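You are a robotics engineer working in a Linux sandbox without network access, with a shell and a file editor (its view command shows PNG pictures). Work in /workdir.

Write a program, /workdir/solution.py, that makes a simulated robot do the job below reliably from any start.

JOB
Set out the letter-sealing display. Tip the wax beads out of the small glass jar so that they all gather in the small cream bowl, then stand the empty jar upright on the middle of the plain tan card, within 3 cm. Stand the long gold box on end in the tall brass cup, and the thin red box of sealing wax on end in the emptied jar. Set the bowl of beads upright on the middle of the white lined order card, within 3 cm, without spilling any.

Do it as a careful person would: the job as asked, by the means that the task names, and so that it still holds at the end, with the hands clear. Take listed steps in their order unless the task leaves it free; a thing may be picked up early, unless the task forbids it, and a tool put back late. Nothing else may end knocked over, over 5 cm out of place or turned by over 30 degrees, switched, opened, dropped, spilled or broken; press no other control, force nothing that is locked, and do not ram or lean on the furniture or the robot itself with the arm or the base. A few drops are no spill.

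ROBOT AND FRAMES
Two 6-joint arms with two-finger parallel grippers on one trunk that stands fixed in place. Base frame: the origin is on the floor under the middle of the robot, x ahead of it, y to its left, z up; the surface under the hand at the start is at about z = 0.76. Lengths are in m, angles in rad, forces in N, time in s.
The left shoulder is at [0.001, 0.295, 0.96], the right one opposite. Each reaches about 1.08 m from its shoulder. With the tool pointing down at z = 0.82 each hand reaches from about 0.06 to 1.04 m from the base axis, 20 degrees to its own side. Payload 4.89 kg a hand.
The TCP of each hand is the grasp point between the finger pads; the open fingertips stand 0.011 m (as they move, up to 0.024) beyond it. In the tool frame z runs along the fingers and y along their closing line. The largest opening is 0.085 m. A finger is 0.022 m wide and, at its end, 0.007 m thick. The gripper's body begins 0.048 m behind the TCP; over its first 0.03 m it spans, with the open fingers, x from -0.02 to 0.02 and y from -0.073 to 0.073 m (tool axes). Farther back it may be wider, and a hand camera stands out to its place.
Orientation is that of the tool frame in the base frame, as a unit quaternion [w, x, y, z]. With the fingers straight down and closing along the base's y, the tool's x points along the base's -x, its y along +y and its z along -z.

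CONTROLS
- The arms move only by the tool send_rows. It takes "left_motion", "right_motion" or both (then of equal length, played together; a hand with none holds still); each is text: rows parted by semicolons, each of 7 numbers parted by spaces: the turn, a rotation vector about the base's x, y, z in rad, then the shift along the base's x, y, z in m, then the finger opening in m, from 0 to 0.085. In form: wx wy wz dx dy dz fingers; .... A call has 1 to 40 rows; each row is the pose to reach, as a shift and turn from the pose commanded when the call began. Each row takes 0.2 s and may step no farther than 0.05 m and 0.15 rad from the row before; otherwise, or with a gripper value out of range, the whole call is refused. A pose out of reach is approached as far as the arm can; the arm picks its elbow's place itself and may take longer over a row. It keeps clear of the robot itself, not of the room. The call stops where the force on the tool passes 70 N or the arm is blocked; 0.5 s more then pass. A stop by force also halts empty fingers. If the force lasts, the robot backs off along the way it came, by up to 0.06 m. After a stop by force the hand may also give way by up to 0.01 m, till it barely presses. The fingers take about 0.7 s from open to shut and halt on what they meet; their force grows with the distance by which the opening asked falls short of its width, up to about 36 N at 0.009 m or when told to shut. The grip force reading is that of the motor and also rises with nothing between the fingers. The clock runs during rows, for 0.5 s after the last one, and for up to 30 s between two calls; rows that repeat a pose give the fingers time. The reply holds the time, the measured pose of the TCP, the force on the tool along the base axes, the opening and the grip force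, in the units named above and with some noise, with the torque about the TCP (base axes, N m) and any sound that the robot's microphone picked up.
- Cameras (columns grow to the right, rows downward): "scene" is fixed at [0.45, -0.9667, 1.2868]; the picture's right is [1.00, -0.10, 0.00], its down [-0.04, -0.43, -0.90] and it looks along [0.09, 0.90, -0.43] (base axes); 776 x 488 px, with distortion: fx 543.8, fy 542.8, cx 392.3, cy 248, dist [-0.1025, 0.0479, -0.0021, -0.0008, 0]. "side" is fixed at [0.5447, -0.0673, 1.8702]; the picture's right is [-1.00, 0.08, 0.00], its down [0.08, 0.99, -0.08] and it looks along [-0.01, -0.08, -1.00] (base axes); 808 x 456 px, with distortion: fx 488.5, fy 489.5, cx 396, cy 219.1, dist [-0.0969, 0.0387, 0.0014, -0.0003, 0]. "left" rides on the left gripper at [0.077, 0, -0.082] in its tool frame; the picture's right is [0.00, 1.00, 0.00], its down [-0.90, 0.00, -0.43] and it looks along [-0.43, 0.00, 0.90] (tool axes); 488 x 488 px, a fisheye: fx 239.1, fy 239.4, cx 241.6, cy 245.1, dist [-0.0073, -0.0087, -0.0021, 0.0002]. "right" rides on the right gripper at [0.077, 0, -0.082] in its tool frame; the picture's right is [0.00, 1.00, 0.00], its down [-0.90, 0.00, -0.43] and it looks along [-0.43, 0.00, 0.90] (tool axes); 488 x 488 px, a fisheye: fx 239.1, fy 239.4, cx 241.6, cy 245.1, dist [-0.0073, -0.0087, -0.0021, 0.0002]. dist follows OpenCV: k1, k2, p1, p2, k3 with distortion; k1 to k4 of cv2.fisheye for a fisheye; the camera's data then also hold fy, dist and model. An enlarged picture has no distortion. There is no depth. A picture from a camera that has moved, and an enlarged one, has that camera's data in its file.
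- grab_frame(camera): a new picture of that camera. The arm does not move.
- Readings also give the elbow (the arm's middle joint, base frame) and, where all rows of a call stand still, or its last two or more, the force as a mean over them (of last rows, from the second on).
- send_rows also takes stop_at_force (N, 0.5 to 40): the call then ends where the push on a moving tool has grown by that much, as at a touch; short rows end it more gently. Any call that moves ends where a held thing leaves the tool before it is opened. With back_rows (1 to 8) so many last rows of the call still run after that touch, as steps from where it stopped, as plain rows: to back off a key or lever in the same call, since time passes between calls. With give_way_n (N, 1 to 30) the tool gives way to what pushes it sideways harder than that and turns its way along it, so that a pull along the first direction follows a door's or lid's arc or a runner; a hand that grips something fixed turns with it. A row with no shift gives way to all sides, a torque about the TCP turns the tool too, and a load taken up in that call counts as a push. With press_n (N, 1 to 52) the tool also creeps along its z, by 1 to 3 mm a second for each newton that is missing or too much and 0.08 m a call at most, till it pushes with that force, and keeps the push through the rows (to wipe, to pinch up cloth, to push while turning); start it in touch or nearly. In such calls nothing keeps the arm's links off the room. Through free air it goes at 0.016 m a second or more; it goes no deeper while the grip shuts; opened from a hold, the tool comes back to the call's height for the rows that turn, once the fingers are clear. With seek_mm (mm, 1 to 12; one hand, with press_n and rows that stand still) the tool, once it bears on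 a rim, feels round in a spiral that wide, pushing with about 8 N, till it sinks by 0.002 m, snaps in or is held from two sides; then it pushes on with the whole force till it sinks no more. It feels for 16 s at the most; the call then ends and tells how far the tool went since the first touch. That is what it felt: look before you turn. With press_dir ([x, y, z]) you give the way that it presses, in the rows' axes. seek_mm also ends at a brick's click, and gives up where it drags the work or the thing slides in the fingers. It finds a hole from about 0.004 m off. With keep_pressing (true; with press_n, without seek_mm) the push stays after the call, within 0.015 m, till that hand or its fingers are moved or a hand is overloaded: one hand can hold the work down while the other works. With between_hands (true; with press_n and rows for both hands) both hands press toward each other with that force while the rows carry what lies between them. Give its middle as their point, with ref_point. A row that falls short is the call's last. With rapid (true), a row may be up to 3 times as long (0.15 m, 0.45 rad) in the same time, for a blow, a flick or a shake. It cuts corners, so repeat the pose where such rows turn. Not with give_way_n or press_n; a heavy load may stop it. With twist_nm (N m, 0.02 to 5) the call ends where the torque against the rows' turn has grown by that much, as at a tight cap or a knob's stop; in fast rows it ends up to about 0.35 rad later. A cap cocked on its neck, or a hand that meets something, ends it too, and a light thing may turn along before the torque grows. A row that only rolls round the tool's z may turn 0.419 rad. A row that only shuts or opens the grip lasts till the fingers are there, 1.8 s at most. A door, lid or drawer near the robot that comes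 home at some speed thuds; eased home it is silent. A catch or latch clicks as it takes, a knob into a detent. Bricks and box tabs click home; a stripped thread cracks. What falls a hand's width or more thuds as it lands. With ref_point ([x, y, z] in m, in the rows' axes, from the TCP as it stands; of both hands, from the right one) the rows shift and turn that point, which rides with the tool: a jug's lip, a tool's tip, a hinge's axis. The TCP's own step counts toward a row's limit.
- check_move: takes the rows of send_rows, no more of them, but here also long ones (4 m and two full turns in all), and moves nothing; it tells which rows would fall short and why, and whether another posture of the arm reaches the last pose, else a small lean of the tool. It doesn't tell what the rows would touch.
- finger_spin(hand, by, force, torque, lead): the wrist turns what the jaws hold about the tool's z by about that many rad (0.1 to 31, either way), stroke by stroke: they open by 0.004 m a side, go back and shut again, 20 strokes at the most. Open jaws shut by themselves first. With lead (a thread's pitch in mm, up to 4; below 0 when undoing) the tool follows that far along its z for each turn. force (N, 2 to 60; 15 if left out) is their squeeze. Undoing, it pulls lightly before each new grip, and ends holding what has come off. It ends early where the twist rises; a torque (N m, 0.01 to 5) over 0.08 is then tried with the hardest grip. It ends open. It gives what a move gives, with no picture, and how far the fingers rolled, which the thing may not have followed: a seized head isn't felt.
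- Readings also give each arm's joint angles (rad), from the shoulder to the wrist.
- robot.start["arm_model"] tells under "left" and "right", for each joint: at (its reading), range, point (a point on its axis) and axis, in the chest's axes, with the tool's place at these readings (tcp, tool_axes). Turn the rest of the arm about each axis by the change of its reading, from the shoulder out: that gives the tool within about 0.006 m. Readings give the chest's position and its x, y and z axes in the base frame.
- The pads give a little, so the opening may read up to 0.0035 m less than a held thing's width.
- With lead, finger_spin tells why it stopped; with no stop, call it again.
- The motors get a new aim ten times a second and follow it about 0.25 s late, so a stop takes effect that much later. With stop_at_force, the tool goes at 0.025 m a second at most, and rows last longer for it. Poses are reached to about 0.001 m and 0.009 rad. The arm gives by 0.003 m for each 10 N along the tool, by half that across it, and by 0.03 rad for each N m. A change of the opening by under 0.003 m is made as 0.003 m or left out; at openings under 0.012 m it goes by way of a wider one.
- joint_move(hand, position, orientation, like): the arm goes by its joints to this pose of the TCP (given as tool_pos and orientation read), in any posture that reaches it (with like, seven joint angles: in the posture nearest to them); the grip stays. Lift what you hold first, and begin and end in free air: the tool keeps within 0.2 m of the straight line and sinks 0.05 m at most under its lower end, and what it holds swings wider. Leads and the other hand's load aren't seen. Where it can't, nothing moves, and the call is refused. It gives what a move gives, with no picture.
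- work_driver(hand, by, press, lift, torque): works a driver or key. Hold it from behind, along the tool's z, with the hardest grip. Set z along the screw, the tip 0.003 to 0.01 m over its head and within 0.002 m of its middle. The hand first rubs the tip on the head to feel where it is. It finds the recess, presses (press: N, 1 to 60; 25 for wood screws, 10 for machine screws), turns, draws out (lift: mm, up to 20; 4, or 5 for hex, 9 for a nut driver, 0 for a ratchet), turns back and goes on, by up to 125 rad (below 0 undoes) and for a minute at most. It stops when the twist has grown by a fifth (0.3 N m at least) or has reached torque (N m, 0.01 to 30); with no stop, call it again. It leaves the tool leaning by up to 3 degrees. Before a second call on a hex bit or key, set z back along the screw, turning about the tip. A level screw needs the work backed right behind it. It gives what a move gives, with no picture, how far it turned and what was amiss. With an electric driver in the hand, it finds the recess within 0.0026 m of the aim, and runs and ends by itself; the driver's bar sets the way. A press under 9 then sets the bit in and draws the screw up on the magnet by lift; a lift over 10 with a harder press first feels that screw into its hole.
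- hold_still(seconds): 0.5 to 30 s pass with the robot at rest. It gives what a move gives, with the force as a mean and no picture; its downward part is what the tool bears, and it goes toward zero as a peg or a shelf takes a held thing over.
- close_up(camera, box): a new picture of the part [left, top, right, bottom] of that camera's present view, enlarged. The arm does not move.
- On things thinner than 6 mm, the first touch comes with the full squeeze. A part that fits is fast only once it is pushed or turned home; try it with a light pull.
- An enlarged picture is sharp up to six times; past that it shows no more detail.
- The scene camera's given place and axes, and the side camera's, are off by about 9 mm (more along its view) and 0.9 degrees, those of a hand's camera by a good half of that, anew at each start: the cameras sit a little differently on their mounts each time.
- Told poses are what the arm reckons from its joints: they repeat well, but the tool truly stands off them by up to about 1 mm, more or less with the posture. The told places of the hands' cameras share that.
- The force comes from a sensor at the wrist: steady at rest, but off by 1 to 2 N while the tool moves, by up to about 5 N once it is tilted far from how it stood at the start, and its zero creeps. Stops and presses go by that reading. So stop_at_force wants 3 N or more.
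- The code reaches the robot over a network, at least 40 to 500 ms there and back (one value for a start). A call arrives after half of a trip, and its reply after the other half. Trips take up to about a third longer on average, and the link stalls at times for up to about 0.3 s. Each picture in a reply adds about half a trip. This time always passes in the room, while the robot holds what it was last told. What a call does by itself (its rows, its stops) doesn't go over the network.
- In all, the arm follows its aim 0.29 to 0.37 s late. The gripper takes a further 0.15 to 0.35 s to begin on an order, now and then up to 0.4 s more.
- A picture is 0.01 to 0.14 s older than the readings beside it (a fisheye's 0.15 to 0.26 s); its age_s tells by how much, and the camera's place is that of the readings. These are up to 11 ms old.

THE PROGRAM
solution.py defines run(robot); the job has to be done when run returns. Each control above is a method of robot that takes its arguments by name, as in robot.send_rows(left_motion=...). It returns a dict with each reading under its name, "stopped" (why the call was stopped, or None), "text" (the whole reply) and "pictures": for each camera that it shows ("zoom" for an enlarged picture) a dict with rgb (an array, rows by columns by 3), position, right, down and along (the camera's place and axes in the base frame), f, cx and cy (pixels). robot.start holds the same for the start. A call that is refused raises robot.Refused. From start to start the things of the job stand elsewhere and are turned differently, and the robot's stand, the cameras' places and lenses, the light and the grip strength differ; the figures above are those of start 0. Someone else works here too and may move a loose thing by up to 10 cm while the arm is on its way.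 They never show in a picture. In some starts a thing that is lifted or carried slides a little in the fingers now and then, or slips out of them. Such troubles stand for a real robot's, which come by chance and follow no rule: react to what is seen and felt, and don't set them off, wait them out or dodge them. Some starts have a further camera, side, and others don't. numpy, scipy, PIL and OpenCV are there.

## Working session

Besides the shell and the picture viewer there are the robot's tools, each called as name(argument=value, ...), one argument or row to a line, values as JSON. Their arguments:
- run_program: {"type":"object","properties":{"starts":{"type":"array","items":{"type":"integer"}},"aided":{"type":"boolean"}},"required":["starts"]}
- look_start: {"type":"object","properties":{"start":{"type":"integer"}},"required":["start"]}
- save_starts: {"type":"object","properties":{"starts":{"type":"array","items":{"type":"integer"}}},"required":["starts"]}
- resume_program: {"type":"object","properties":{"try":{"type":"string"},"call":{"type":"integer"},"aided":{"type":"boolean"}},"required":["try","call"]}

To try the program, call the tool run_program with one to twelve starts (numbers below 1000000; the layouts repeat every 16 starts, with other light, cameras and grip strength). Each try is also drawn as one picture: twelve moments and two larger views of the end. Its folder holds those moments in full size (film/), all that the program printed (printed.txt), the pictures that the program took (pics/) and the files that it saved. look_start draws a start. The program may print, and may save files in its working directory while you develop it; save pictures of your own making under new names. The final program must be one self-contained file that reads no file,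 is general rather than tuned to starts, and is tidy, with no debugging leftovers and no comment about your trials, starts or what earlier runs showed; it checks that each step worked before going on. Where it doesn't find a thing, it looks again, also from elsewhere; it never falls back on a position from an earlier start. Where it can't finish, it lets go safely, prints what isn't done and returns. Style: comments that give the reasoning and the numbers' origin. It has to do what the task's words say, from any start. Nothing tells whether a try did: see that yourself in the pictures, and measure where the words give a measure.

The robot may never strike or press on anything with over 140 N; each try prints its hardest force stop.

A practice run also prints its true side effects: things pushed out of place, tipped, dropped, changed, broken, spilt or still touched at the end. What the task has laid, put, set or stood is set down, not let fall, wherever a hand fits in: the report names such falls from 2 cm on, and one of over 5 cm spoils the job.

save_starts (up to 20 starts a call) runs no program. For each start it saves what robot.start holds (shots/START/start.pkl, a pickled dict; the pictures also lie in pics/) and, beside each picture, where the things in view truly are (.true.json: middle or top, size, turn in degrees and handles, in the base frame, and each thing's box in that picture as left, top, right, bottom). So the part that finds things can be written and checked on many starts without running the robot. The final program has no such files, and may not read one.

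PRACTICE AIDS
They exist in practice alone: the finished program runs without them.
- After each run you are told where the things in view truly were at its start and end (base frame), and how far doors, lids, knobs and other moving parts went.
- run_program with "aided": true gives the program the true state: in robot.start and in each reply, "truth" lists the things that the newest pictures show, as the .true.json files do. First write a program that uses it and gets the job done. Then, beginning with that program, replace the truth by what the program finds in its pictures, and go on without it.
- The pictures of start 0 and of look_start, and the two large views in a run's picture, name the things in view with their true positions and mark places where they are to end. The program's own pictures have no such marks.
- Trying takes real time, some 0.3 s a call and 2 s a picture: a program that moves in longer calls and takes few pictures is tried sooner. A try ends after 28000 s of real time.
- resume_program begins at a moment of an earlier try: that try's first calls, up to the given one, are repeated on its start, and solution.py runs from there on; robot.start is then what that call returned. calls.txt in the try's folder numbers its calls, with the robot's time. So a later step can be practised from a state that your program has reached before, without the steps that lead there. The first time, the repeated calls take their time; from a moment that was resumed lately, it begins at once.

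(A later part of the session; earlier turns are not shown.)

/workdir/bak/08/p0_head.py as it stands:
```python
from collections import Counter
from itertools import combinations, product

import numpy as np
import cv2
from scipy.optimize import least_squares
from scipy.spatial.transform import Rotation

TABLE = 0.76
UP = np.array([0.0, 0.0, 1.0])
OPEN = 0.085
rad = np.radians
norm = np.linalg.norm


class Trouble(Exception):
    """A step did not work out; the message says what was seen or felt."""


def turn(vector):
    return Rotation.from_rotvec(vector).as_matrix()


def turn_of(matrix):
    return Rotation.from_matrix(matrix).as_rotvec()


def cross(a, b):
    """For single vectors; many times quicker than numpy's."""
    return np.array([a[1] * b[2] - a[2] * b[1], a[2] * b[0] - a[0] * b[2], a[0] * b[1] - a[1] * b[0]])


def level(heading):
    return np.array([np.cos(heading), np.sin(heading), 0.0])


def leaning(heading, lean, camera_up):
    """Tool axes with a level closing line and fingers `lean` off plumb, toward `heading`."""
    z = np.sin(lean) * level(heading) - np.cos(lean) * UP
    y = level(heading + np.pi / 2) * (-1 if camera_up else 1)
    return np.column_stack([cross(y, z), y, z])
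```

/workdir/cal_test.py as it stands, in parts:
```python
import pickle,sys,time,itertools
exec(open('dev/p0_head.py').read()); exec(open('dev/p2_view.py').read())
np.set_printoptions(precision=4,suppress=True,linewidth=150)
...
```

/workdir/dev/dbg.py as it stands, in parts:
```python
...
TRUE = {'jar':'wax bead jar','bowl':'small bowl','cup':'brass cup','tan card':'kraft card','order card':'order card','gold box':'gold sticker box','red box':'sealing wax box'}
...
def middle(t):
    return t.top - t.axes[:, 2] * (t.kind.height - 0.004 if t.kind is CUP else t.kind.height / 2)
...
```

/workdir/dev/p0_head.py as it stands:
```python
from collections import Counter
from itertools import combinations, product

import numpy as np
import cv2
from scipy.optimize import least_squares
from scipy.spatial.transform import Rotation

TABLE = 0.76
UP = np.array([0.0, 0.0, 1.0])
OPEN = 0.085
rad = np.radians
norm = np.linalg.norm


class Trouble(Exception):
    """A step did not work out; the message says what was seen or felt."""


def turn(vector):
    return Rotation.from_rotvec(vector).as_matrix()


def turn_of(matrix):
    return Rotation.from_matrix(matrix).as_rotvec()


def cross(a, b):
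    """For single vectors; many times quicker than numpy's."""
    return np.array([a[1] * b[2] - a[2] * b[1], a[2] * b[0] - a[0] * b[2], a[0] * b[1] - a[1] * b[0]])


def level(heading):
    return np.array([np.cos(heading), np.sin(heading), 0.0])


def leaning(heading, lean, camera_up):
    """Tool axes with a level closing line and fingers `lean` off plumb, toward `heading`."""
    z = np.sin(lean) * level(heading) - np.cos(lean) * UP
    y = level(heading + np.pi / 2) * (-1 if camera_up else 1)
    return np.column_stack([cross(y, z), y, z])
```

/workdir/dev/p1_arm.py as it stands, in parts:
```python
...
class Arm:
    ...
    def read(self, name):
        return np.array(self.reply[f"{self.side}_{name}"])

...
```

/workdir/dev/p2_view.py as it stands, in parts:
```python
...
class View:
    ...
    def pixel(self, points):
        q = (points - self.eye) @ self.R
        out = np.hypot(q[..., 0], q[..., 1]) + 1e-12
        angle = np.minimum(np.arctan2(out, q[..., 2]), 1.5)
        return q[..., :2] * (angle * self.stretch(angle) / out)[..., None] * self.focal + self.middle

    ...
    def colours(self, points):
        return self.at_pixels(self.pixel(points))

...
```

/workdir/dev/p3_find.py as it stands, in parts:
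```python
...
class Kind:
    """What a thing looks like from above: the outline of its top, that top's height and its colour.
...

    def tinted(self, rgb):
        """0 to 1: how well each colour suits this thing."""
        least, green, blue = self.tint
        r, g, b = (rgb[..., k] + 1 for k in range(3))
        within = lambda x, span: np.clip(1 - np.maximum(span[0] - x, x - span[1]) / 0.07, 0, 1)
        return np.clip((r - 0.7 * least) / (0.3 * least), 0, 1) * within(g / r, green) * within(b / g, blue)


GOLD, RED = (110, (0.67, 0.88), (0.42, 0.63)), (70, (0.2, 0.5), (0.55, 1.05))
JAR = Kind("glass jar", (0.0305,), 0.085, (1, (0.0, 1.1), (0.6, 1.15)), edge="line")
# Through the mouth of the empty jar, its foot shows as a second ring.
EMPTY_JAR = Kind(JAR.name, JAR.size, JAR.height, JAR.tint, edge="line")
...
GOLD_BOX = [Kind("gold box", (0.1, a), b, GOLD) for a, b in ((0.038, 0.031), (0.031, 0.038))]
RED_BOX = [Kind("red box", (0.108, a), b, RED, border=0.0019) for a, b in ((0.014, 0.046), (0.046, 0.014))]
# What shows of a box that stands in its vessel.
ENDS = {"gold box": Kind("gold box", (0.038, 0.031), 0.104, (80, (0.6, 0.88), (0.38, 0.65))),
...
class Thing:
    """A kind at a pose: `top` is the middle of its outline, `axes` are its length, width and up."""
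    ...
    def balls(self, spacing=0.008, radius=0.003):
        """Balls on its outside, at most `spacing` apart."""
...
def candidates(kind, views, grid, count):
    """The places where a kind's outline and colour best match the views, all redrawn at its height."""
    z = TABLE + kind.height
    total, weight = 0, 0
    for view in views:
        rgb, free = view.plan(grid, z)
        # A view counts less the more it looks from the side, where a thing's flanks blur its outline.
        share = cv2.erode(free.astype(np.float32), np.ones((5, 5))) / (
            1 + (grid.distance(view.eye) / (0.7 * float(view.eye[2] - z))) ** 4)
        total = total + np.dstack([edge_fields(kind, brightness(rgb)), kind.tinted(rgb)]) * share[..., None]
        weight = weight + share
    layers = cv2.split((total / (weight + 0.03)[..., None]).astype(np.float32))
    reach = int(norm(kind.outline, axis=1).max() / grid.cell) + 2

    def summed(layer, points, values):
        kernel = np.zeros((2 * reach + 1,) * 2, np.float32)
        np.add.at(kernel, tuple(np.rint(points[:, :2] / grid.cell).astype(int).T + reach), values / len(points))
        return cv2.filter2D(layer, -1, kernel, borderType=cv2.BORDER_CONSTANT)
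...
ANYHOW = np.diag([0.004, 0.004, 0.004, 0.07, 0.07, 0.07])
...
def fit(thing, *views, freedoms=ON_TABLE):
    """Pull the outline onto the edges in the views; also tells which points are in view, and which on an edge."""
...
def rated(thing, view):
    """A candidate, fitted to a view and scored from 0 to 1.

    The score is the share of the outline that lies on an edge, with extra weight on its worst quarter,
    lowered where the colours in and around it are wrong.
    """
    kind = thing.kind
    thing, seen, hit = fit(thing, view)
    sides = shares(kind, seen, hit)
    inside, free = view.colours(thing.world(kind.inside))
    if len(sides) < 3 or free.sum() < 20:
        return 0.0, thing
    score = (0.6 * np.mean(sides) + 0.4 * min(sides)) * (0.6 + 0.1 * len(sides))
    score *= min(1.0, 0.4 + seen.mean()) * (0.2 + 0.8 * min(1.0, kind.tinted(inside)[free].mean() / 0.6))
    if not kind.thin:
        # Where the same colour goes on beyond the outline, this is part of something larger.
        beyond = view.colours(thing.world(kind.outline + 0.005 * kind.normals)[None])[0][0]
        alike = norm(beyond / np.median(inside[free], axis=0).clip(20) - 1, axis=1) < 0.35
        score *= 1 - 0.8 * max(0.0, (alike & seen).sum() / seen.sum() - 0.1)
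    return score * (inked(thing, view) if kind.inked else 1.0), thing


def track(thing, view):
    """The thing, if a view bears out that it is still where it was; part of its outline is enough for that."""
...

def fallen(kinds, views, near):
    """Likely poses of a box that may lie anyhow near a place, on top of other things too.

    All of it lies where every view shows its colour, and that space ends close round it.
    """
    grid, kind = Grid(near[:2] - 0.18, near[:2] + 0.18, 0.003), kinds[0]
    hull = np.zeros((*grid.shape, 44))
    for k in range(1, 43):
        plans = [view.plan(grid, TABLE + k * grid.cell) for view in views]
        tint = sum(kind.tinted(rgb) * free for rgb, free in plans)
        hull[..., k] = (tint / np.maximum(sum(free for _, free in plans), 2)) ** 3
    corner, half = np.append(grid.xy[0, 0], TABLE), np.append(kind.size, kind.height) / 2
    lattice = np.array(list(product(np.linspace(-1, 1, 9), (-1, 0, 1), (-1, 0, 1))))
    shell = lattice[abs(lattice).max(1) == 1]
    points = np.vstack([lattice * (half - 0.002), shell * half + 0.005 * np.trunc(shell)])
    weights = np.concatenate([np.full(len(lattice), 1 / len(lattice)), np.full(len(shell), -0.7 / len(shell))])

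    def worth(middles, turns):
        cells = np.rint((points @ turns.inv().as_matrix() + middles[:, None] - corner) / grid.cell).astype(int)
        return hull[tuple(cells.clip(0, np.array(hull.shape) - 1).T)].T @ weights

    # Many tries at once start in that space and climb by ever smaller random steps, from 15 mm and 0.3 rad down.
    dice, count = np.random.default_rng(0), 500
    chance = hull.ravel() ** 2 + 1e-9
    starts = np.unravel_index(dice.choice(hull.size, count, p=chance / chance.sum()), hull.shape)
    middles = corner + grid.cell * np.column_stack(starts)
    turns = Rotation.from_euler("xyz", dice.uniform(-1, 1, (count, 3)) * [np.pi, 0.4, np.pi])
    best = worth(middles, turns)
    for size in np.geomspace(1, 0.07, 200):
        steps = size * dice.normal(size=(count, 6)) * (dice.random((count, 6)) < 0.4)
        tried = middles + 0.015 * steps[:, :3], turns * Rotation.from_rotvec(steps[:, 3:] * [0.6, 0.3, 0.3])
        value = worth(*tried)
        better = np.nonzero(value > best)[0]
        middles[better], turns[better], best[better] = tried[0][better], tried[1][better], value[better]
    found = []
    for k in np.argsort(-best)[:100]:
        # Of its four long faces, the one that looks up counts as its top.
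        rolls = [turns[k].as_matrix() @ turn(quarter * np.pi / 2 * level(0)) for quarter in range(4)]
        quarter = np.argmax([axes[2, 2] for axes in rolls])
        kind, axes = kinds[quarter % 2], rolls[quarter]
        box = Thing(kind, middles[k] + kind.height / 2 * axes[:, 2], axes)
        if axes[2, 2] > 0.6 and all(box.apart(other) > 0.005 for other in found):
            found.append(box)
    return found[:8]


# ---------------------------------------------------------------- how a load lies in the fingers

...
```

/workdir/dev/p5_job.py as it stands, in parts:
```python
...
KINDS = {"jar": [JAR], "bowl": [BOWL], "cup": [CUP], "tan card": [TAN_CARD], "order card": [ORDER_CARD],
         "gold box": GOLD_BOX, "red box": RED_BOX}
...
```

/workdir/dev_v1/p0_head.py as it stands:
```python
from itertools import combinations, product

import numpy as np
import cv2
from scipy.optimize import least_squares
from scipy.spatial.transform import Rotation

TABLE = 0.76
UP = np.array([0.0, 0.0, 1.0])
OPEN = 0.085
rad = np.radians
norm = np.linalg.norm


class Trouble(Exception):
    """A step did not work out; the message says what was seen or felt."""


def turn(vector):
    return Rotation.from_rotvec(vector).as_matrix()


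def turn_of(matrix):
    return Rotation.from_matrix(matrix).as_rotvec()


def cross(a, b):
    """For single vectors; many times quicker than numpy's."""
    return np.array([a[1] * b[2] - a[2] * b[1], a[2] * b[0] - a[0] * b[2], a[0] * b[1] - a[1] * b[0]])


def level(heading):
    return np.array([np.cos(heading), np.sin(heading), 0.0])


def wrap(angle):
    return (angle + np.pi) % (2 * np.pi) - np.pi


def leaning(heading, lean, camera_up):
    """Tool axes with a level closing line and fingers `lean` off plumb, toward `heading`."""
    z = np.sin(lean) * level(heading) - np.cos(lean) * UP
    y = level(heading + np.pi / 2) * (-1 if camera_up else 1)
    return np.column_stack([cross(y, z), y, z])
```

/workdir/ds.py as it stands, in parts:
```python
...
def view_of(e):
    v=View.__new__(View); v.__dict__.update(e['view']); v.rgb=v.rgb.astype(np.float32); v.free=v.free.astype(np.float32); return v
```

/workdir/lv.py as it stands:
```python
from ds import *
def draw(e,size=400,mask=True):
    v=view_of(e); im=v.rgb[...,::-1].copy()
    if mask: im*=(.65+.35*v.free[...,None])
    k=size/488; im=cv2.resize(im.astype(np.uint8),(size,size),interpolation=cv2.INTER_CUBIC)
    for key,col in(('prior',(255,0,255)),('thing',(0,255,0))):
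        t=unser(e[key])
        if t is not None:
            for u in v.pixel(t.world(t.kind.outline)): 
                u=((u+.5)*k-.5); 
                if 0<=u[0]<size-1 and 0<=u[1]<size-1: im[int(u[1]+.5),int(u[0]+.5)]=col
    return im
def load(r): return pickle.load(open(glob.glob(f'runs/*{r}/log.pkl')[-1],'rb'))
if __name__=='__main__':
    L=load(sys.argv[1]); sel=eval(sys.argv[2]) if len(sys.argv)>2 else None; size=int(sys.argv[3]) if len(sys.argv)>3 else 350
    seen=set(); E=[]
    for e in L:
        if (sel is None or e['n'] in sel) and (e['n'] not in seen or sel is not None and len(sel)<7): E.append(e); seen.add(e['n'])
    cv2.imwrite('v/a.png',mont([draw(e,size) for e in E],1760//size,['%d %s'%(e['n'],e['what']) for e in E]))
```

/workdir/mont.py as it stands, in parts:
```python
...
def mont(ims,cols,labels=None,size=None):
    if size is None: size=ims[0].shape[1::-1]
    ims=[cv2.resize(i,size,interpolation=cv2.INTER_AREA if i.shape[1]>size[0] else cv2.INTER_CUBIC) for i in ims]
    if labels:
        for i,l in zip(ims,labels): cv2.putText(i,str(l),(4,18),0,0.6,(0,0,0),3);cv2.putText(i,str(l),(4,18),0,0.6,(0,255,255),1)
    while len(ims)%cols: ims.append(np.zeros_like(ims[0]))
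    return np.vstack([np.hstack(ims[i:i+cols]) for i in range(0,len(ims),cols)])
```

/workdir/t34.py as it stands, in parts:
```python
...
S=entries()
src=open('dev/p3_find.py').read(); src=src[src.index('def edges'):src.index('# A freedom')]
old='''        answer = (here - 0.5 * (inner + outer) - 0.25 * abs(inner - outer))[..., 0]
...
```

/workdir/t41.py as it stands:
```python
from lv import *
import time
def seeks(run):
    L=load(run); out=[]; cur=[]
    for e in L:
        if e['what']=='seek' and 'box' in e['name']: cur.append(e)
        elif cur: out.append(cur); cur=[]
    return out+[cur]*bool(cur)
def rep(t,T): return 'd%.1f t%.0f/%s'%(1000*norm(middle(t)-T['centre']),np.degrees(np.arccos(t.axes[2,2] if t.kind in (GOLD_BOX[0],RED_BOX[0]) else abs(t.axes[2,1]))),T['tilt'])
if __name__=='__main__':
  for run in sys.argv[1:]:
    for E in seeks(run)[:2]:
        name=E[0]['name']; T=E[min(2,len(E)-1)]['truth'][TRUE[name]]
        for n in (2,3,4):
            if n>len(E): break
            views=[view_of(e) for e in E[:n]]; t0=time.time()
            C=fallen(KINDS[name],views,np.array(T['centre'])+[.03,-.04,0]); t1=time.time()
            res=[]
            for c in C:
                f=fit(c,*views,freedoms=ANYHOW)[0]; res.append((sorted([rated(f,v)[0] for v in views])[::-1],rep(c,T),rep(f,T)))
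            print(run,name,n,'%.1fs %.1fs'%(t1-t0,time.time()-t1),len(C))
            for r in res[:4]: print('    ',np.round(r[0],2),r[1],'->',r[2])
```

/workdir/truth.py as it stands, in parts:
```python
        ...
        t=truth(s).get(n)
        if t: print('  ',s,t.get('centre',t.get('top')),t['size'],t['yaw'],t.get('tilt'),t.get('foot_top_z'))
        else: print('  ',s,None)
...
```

View /workdir/v/a.png

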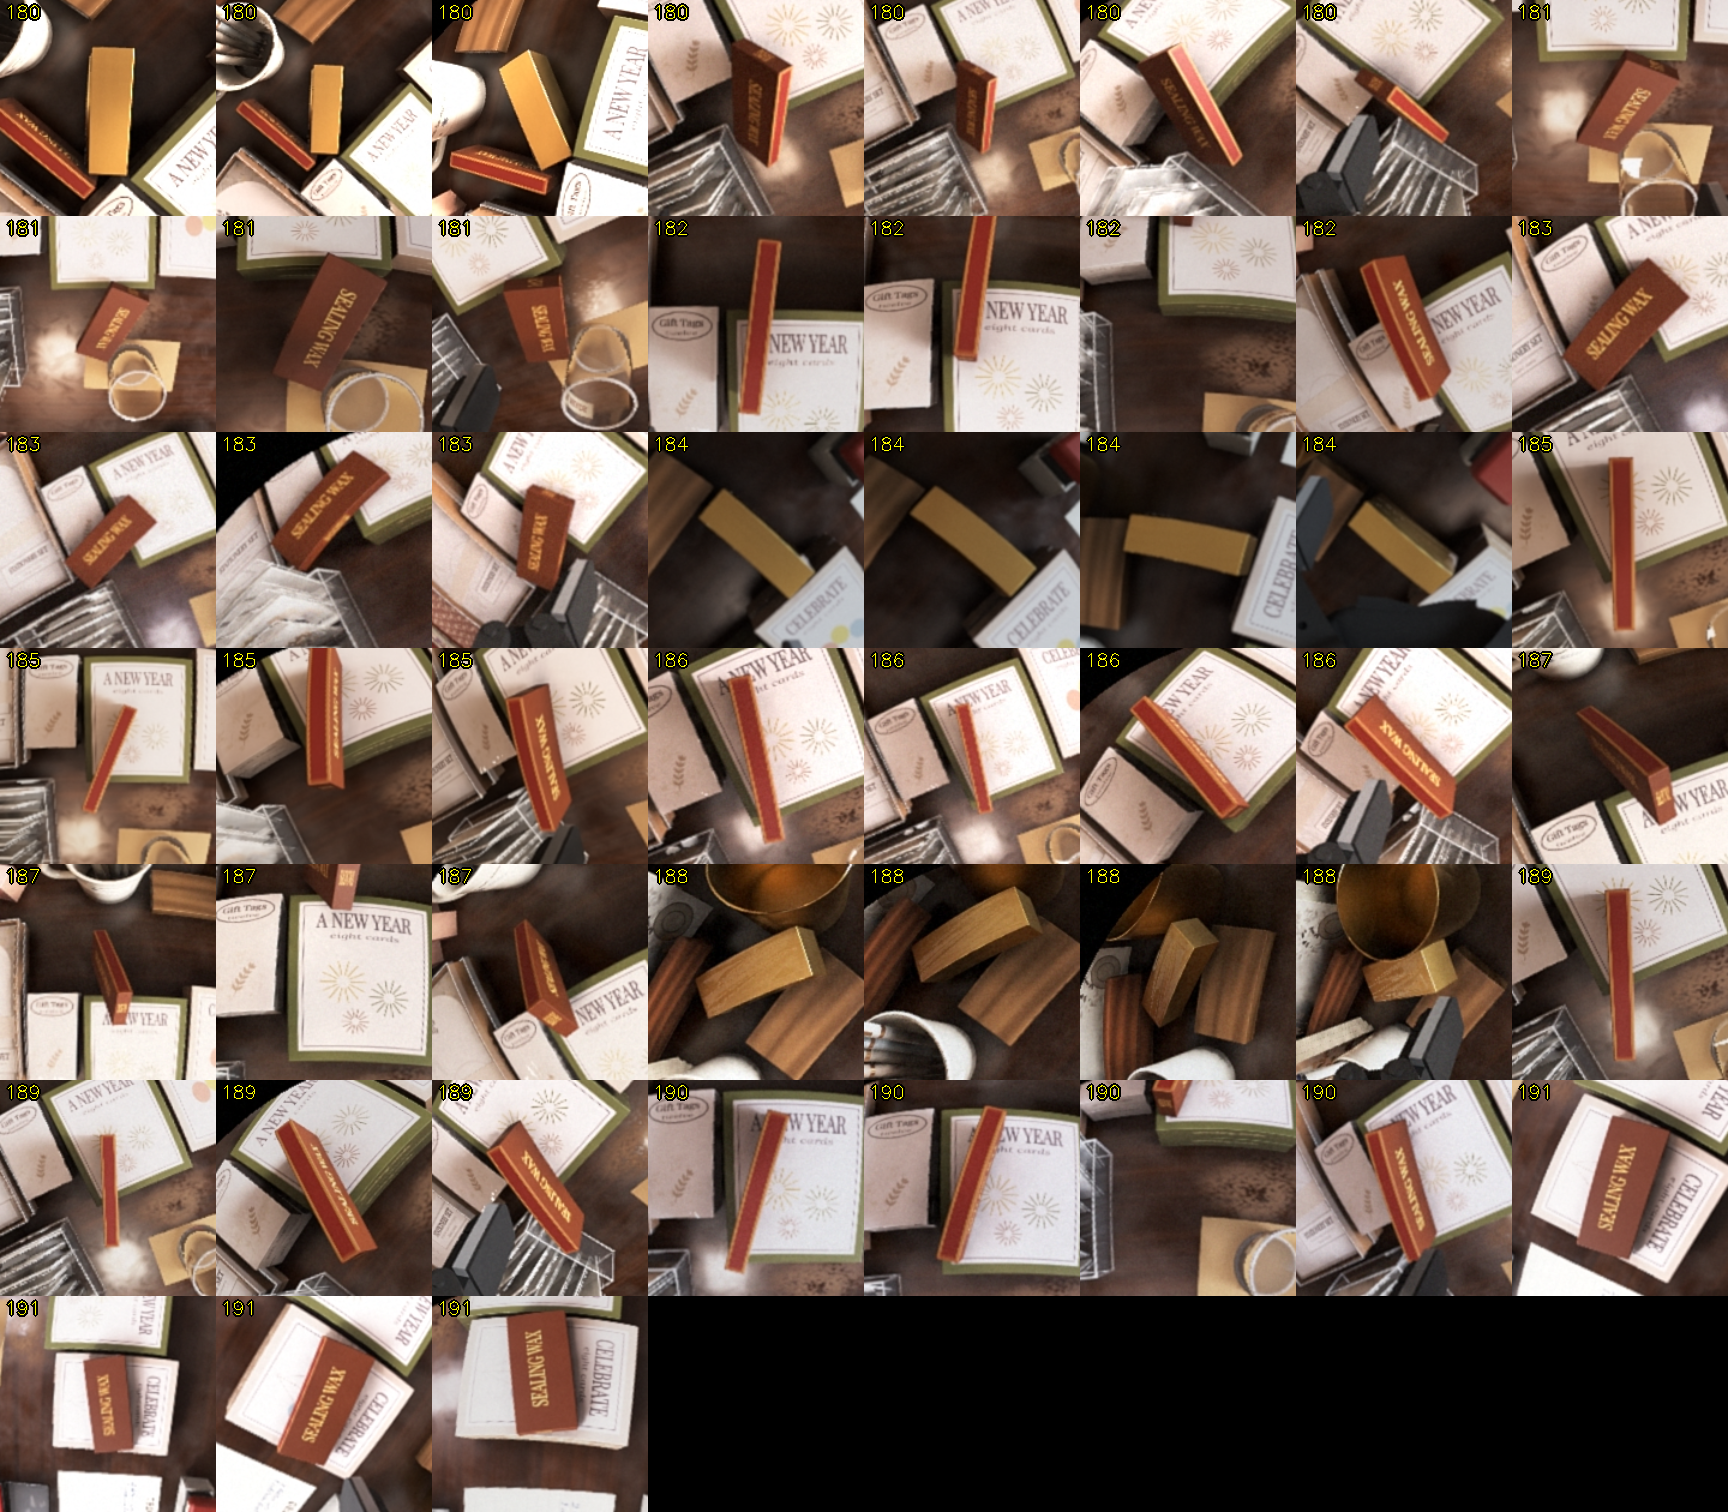

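```bash
cd /workdir && cat > t44.py <<'EOF'
from t41 import *
def cases():
    out=[]
    for run in sorted(glob.glob('runs/030_*'))+['runs/029_start177']:
        for k,E in enumerate(seeks(run[5:])):
            if len(E)>=6: out.append((run[-3:],E[:6])); break
    return out
if __name__=='__main__':
    K={'red box':Kind('r',(1,1),1,(25,(0.15,0.56),(0.5,1.15))),'gold box':Kind('g',(1,1),1,(35,(0.68,0.9),(0.25,0.58)))}
    ims=[];lab=[]
    for r,E in cases():
        name=E[0]['name']; T=E[2]['truth'][TRUE[name]]
        for e in (E[0],E[3]):
            v=view_of(e); u=v.pixel(np.array(T['centre'])).astype(int).clip(90,398)
            c=lambda im: cv2.resize(im[u[1]-90:u[1]+90,u[0]-90:u[0]+90].astype(np.uint8),(200,200))
            t=K[name].tinted(cv2.GaussianBlur(v.rgb,(0,0),1))
            ims+=[c(v.rgb[...,::-1]),c(np.dstack([t*255*v.free]*3))]; lab+=[r,'']
    cv2.imwrite('v/a.png',mont(ims,8,lab))
EOF
OMP_NUM_THREADS=1 python t44.py
```

```text
(no output)
```

View /workdir/v/a.png

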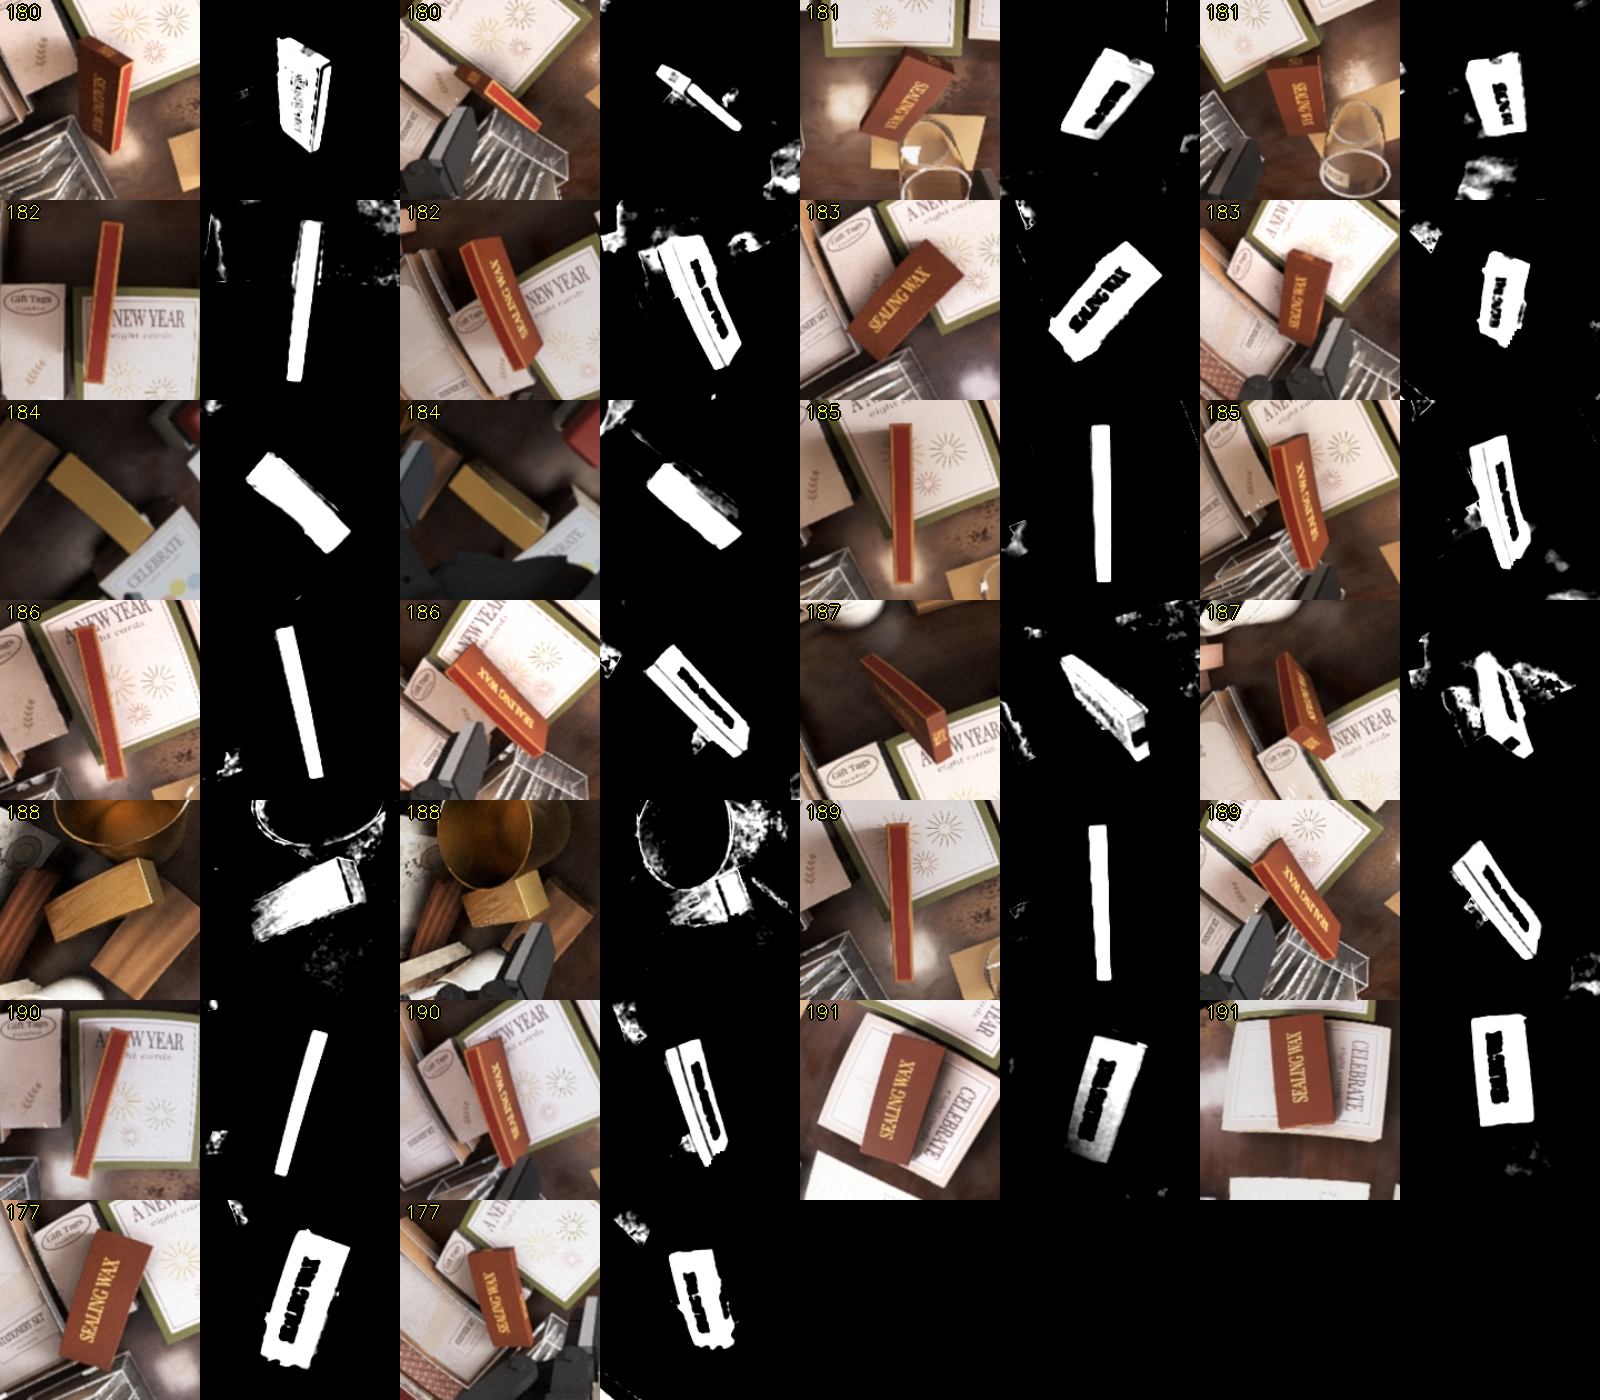

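```bash
cd /workdir && python - <<'EOF'
s=open('dev/p3_find.py').read()
a=s.index('def fallen('); b=s.index('# ---------------------------------------------------------------- how a load lies')
new='''def fallen(kinds, views, near):
    """(score, thing) for a box that may lie anyhow near a place, on top of other things too.

    In all the views at once, its silhouette has to part its colour from the rest.
    """
    kind, masks = kinds[0], [copy(view) for view in views]
    for mask in masks:
        mask.rgb = tinted(cv2.GaussianBlur(mask.rgb, (0, 0), 1), ANY_FACE[kind.name])
    # Points along the twelve edges, and for each the two faces that meet there.
    half, rows = np.append(kind.size, kind.height) / 2, []
    for axis, signs in product(range(3), product((-1, 1), repeat=2)):
        steps = np.linspace(-1, 1, 2 * int(half[axis] / 0.009) + 3)[1::2]
        rows += [(np.insert(np.array(signs, float), axis, step) * half, np.insert(signs, axis, 0)) for step in steps]
    spots, faces = np.swapaxes(rows, 0, 1)

    def worth(middles, turns, margin):
        axes, total, count = turns.as_matrix(), 0, 20
        rings = [(spots + out * faces) @ np.swapaxes(axes, 1, 2) + middles[:, None] for out in (-margin, margin)]
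        for mask in masks:
            (inner, _), (outer, free) = (mask.colours(ring) for ring in rings)
            # An edge is part of the silhouette when just one of its two faces is in sight.
            rim = free & ((((mask.eye - middles)[:, None] @ axes) * faces > half).sum(-1) == 1)
            total, count = total + (rim * (inner - outer)).sum(1), count + rim.sum(1)
        return total / count

    # Many tries start where all views show that colour and climb by ever smaller random steps; the best go on.
    dice = np.random.default_rng(0)
    places = dice.uniform([*near[:2] - 0.2, TABLE], [*near[:2] + 0.2, TABLE + 0.1], (200, 500, 3))
    votes = sum(np.where(free, tint, 0.3) for tint, free in (mask.colours(places) for mask in masks))
    middles = dice.permutation(places.reshape(-1, 3)[np.argsort(-votes, axis=None)[:1500]])[:600]
    turns = Rotation.from_euler("xyz", dice.uniform(-1, 1, (len(middles), 3)) * [np.pi, 0.8, np.pi])
    for keep, size, margin, rounds in ((600, 1, 0.006, 40), (150, 0.5, 0.004, 100), (30, 0.15, 0.002, 200)):
        best = worth(middles, turns, margin)
        order = np.argsort(-best)[:keep]
        middles, turns, best = middles[order], turns[order], best[order]
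        for step in np.geomspace(size, size / 4, rounds):
            steps = step * dice.normal(size=(keep, 6)) * (dice.random((keep, 6)) < 0.4)
            tried = middles + 0.015 * steps[:, :3], turns * Rotation.from_rotvec(steps[:, 3:] * [0.7, 0.35, 0.35])
            value = worth(*tried, margin)
            better = np.nonzero(value > best)[0]
            middles[better], turns[better], best[better] = tried[0][better], tried[1][better], value[better]
    # Of its four long faces, the one that looks up counts as its top.
    rolls = [turns[best.argmax()].as_matrix() @ turn(quarter * np.pi / 2 * level(0)) for quarter in range(4)]
    quarter = np.argmax([axes[2, 2] for axes in rolls])
    kind, axes = kinds[quarter % 2], rolls[quarter]
    return best.max(), Thing(kind, middles[best.argmax()] + kind.height / 2 * axes[:, 2], axes)


'''
s=s[:a]+new+s[b:]
s=s.replace('''
    def tinted(self, rgb):
        """0 to 1: how well each colour suits this thing."""
        least, green, blue = self.tint
        r, g, b = (rgb[..., k] + 1 for k in range(3))
        within = lambda x, span: np.clip(1 - np.maximum(span[0] - x, x - span[1]) / 0.07, 0, 1)
        return np.clip((r - 0.7 * least) / (0.3 * least), 0, 1) * within(g / r, green) * within(b / g, blue)
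''','''

def tinted(rgb, tint):
    """0 to 1: how well each colour suits a tint."""
    least, green, blue = tint
    r, g, b = (rgb[..., k] + 1 for k in range(3))
    within = lambda x, span: np.clip(1 - np.maximum(span[0] - x, x - span[1]) / 0.07, 0, 1)
    return np.clip((r - 0.7 * least) / (0.3 * least), 0, 1) * within(g / r, green) * within(b / g, blue)
''')
s=s.replace('kind.tinted(rgb)','tinted(rgb, kind.tint)').replace('kind.tinted(inside)','tinted(inside, kind.tint)')
s=s.replace('''# Through the mouth of the empty jar''','''# Through the mouth of the empty jar''')
s=s.replace('''# What shows of a box that stands in its vessel.''','''# Their colours once the faces in the shade count too.
ANY_FACE = {"gold box": (35, (0.68, 0.9), (0.25, 0.58)), "red box": (25, (0.15, 0.56), (0.5, 1.15))}
# What shows of a box that stands in its vessel.''')
open('dev/p3_find.py','w').write(s)
s=open('dev/p0_head.py').read().replace('from itertools','from copy import copy\nfrom itertools'); open('dev/p0_head.py','w').write(s)
EOF
cat > t45.py <<'EOF'
from t44 import *
def rep(t,T):
    b=t.balls(0.02,0)[:,2]
    return 'd%s t%.0f/%s z%s'%(np.round(1000*(middle(t)-T['centre'])),np.degrees(np.arccos(abs(t.axes[2,2] if t.kind in (GOLD_BOX[0],RED_BOX[0]) else t.axes[2,1]))),T['tilt'],np.round(1000*(np.array([b.min(),b.max()])-T['foot_top_z'])))
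if __name__=='__main__':
  for r,E in cases():
    name=E[0]['name']; T=E[2]['truth'][TRUE[name]]
    for n in eval(sys.argv[1]):
        views=[view_of(e) for e in E[:n]]; t0=time.time()
        s,c=fallen(KINDS[name],views,np.array(T['centre'])+[.03,-.04,0]); t1=time.time()
        f=fit(c,*views,freedoms=ANYHOW)[0]
        print(r,name,n,'%.1fs s%.2f'%(t1-t0,s),rep(c,T),'->',rep(f,T),[int(track(c,v) is not None) for v in views],[int(track(f,v) is not None) for v in views])
EOF
OMP_NUM_THREADS=1 python t45.py 3,4,6
```

```text
180 red box 3 1.1s s0.72 d[-1.  1. -2.] t52/54 z[-5.  0.] -> d[-1. -1. -2.] t50/54 z[-3. -2.] [0, 1, 1] [1, 1, 1]
180 red box 4 1.5s s0.71 d[-1.  1. -2.] t51/54 z[-4. -0.] -> d[-1. -1. -1.] t50/54 z[-2. -1.] [1, 0, 1, 0] [1, 1, 1, 1]
180 red box 6 2.1s s0.73 d[-1.  1. -3.] t50/54 z[-5. -1.] -> d[-1. -0. -2.] t52/54 z[-3. -2.] [1, 1, 1, 0, 0, 0] [1, 1, 1, 1, 1, 0]
181 red box 3 1.1s s0.69 d[-1.  0. -4.] t74/98 z[-10.   1.] -> d[ 0. -1. -1.] t82/98 z[-2. -1.] [0, 0, 0] [1, 1, 1]
181 red box 4 1.5s s0.72 d[-0.  0. -1.] t75/98 z[-6.  4.] -> d[ 0. -1. -1.] t81/98 z[-2. -1.] [0, 0, 1, 0] [1, 1, 1, 1]
181 red box 6 2.1s s0.63 d[-1.  0. -2.] t77/98 z[-6.  2.] -> d[ 0. -1. -1.] t82/98 z[-2. -1.] [0, 1, 1, 0, 0, 0] [1, 1, 1, 1, 0, 0]
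182 red box 3 1.0s s0.60 d[  8.  -1. -27.] t18/0 z[-43. -11.] -> d[  7.  -1. -26.] t18/0 z[-42. -10.] [0, 0, 0] [0, 0, 0]
182 red box 4 1.5s s0.68 d[-0. -1. -4.] t2/0 z[-4. -4.] -> d[-1. -1. -3.] t2/0 z[-5. -1.] [1, 1, 0, 1] [1, 1, 0, 1]
182 red box 6 2.1s s0.60 d[ 1. -1. -4.] t1/0 z[-5. -3.] -> d[-0. -0. -1.] t3/0 z[-2. -1.] [1, 1, 0, 1, 0, 1] [1, 1, 0, 1, 1, 1]
183 red box 3 1.1s s0.65 d[-1.  2. -1.] t72/90 z[-8.  6.] -> d[-2.  0. -1.] t85/90 z[-3.  2.] [0, 0, 0] [1, 1, 1]
183 red box 4 1.4s s0.69 d[-1.  2.  0.] t74/90 z[-8.  8.] -> d[-1.  0. -0.] t86/90 z[-2.  1.] [0, 1, 0, 0] [1, 1, 1, 1]
183 red box 6 2.1s s0.71 d[-1.  2. -1.] t76/90 z[-8.  6.] -> d[-1.  0. -1.] t87/90 z[-3.  1.] [0, 1, 0, 0, 1, 0] [1, 1, 1, 1, 1, 1]
184 gold box 3 1.1s s0.65 d[ 2. -0.  3.] t83/90 z[ 9. -3.] -> d[ 0. -1.  3.] t85/90 z[3. 2.] [0, 1, 0] [0, 1, 1]
184 gold box 4 1.4s s0.61 d[2. 0. 5.] t83/90 z[6. 4.] -> d[-0.  0.  3.] t87/90 z[3. 4.] [1, 1, 1, 1] [1, 1, 1, 1]
184 gold box 6 2.1s s0.57 d[ 2. -0.  5.] t78/90 z[7. 3.] -> d[ 0. -1.  4.] t83/90 z[2. 5.] [1, 1, 0, 1, 1, 1] [1, 1, 1, 1, 1, 1]
185 red box 3 1.1s s0.59 d[-1. -0.  0.] t5/0 z[-5.  5.] -> d[-0. -0.  0.] t3/0 z[-2.  3.] [1, 1, 0] [1, 1, 0]
185 red box 4 1.4s s0.64 d[-1. -0.  1.] t6/0 z[-4.  7.] -> d[-0. -1.  0.] t3/0 z[-2.  3.] [1, 1, 0, 1] [1, 1, 1, 1]
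185 red box 6 2.1s s0.64 d[-2.  0.  0.] t2/0 z[-1.  1.] -> d[-0.  0.  0.] t1/0 z[-0.  1.] [1, 1, 0, 1, 1, 1] [1, 1, 1, 1, 1, 1]
186 red box 3 1.1s s0.60 d[-1.  1. -6.] t8/0 z[-13.   1.] -> d[ 1.  1. -5.] t3/0 z[-7. -2.] [0, 1, 0] [1, 1, 0]
186 red box 4 1.4s s0.63 d[-0.  0. -2.] t2/0 z[-3. -1.] -> d[-0.  0. -3.] t1/0 z[-3. -2.] [1, 1, 0, 1] [1, 1, 0, 1]
186 red box 6 2.1s s0.59 d[-0.  0. -0.] t0/0 z[-0.  0.] -> d[-0.  0. -1.] t2/0 z[-1. -1.] [1, 1, 0, 1, 1, 1] [1, 1, 0, 1, 1, 1]
187 red box 3 1.1s s0.60 d[ 2.  0. -5.] t48/46 z[-6. -5.] -> d[ 0. -1. -3.] t45/46 z[-4. -4.] [0, 1, 0] [1, 1, 0]
187 red box 4 1.4s s0.65 d[ 1.  0. -3.] t48/46 z[-4. -2.] -> d[ 0. -1. -0.] t45/46 z[-1. -1.] [0, 0, 0, 0] [1, 1, 0, 1]
187 red box 6 2.1s s0.68 d[ 3.  0. -4.] t48/46 z[-5. -4.] -> d[ 0. -1. -1.] t45/46 z[-1. -1.] [0, 1, 0, 0, 0, 0] [1, 1, 0, 1, 1, 1]
188 gold box 3 1.1s s0.41 d[  8. -25. -11.] t59/18 z[-31.  10.] -> d[  9. -24. -11.] t57/18 z[-31.  10.] [0, 0, 0] [0, 0, 0]
188 gold box 4 1.4s s0.36 d[ 0. -0. -2.] t14/18 z[ 1. -4.] -> d[-0. -0.  0.] t17/18 z[ 2. -0.] [1, 1, 0, 0] [1, 1, 1, 1]
188 gold box 6 2.0s s0.41 d[-0.  0. -0.] t19/18 z[-1.  2.] -> d[-0. -0.  1.] t17/18 z[2. 0.] [1, 1, 1, 1, 1, 1] [1, 1, 1, 1, 1, 1]
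189 red box 3 1.1s s0.60 d[-0.  1. -9.] t3/0 z[-12.  -6.] -> d[ 0.  1. -4.] t3/0 z[-5. -3.] [0, 1, 0] [1, 1, 0]
189 red box 4 1.4s s0.63 d[-1.  0. -1.] t4/0 z[-5.  2.] -> d[ 0.  0. -1.] t1/0 z[-1. -0.] [1, 1, 0, 1] [1, 1, 0, 1]
189 red box 6 2.1s s0.60 d[-1.  0. -2.] t2/0 z[-4.  1.] -> d[ 0. -0. -0.] t2/0 z[-1.  0.] [1, 1, 0, 1, 1, 0] [1, 1, 1, 1, 1, 1]
190 red box 3 1.1s s0.46 d[  0.   4. -14.] t11/0 z[-23.  -5.] -> d[ -1.   4. -11.] t10/0 z[-20.  -3.] [0, 0, 0] [0, 0, 0]
190 red box 4 1.4s s0.55 d[ 0.  4. -4.] t3/0 z[-5. -2.] -> d[ 0.  2. -1.] t1/0 z[-2. -1.] [1, 0, 0, 0] [1, 0, 0, 1]
190 red box 6 2.2s s0.47 d[ 0.  4. -3.] t3/0 z[-4. -2.] -> d[0. 2. 0.] t5/0 z[-1.  1.] [1, 0, 0, 1, 1, 1] [1, 0, 0, 1, 1, 1]
191 red box 3 1.1s s0.54 d[-0. -1. -0.] t49/90 z[-17.  16.] -> d[-1.  1.  6.] t54/90 z[-7. 18.] [0, 0, 0] [0, 0, 0]
191 red box 4 1.4s s0.58 d[-0.  0. -1.] t52/90 z[-14.  13.] -> d[-1.  1.  3.] t58/90 z[-8. 15.] [0, 0, 0, 0] [0, 0, 1, 0]
191 red box 6 2.1s s0.57 d[-180. -173.  -25.] t77/90 z[-41.  -9.] -> d[-182. -173.  -30.] t72/90 z[-45. -15.] [0, 1, 0, 1, 0, 0] [1, 1, 0, 1, 0, 0]
177 red box 3 1.1s s0.62 d[ 1. -0. -6.] t47/86 z[-22.  10.] -> d[-1. -1.  1.] t50/86 z[-12.  14.] [0, 1, 0] [0, 0, 0]
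177 red box 4 1.5s s0.62 d[-0.  0. -3.] t87/86 z[-4. -2.] -> d[-0. -1. -1.] t86/86 z[-2. -0.] [1, 1, 1, 0] [1, 1, 1, 1]
177 red box 6 2.1s s0.57 d[-0. -1.  2.] t75/86 z[1. 3.] -> d[-1. -2.  0.] t90/86 z[ 2. -2.] [0, 1, 0, 0, 0, 0] [1, 1, 1, 0, 1, 0]
```

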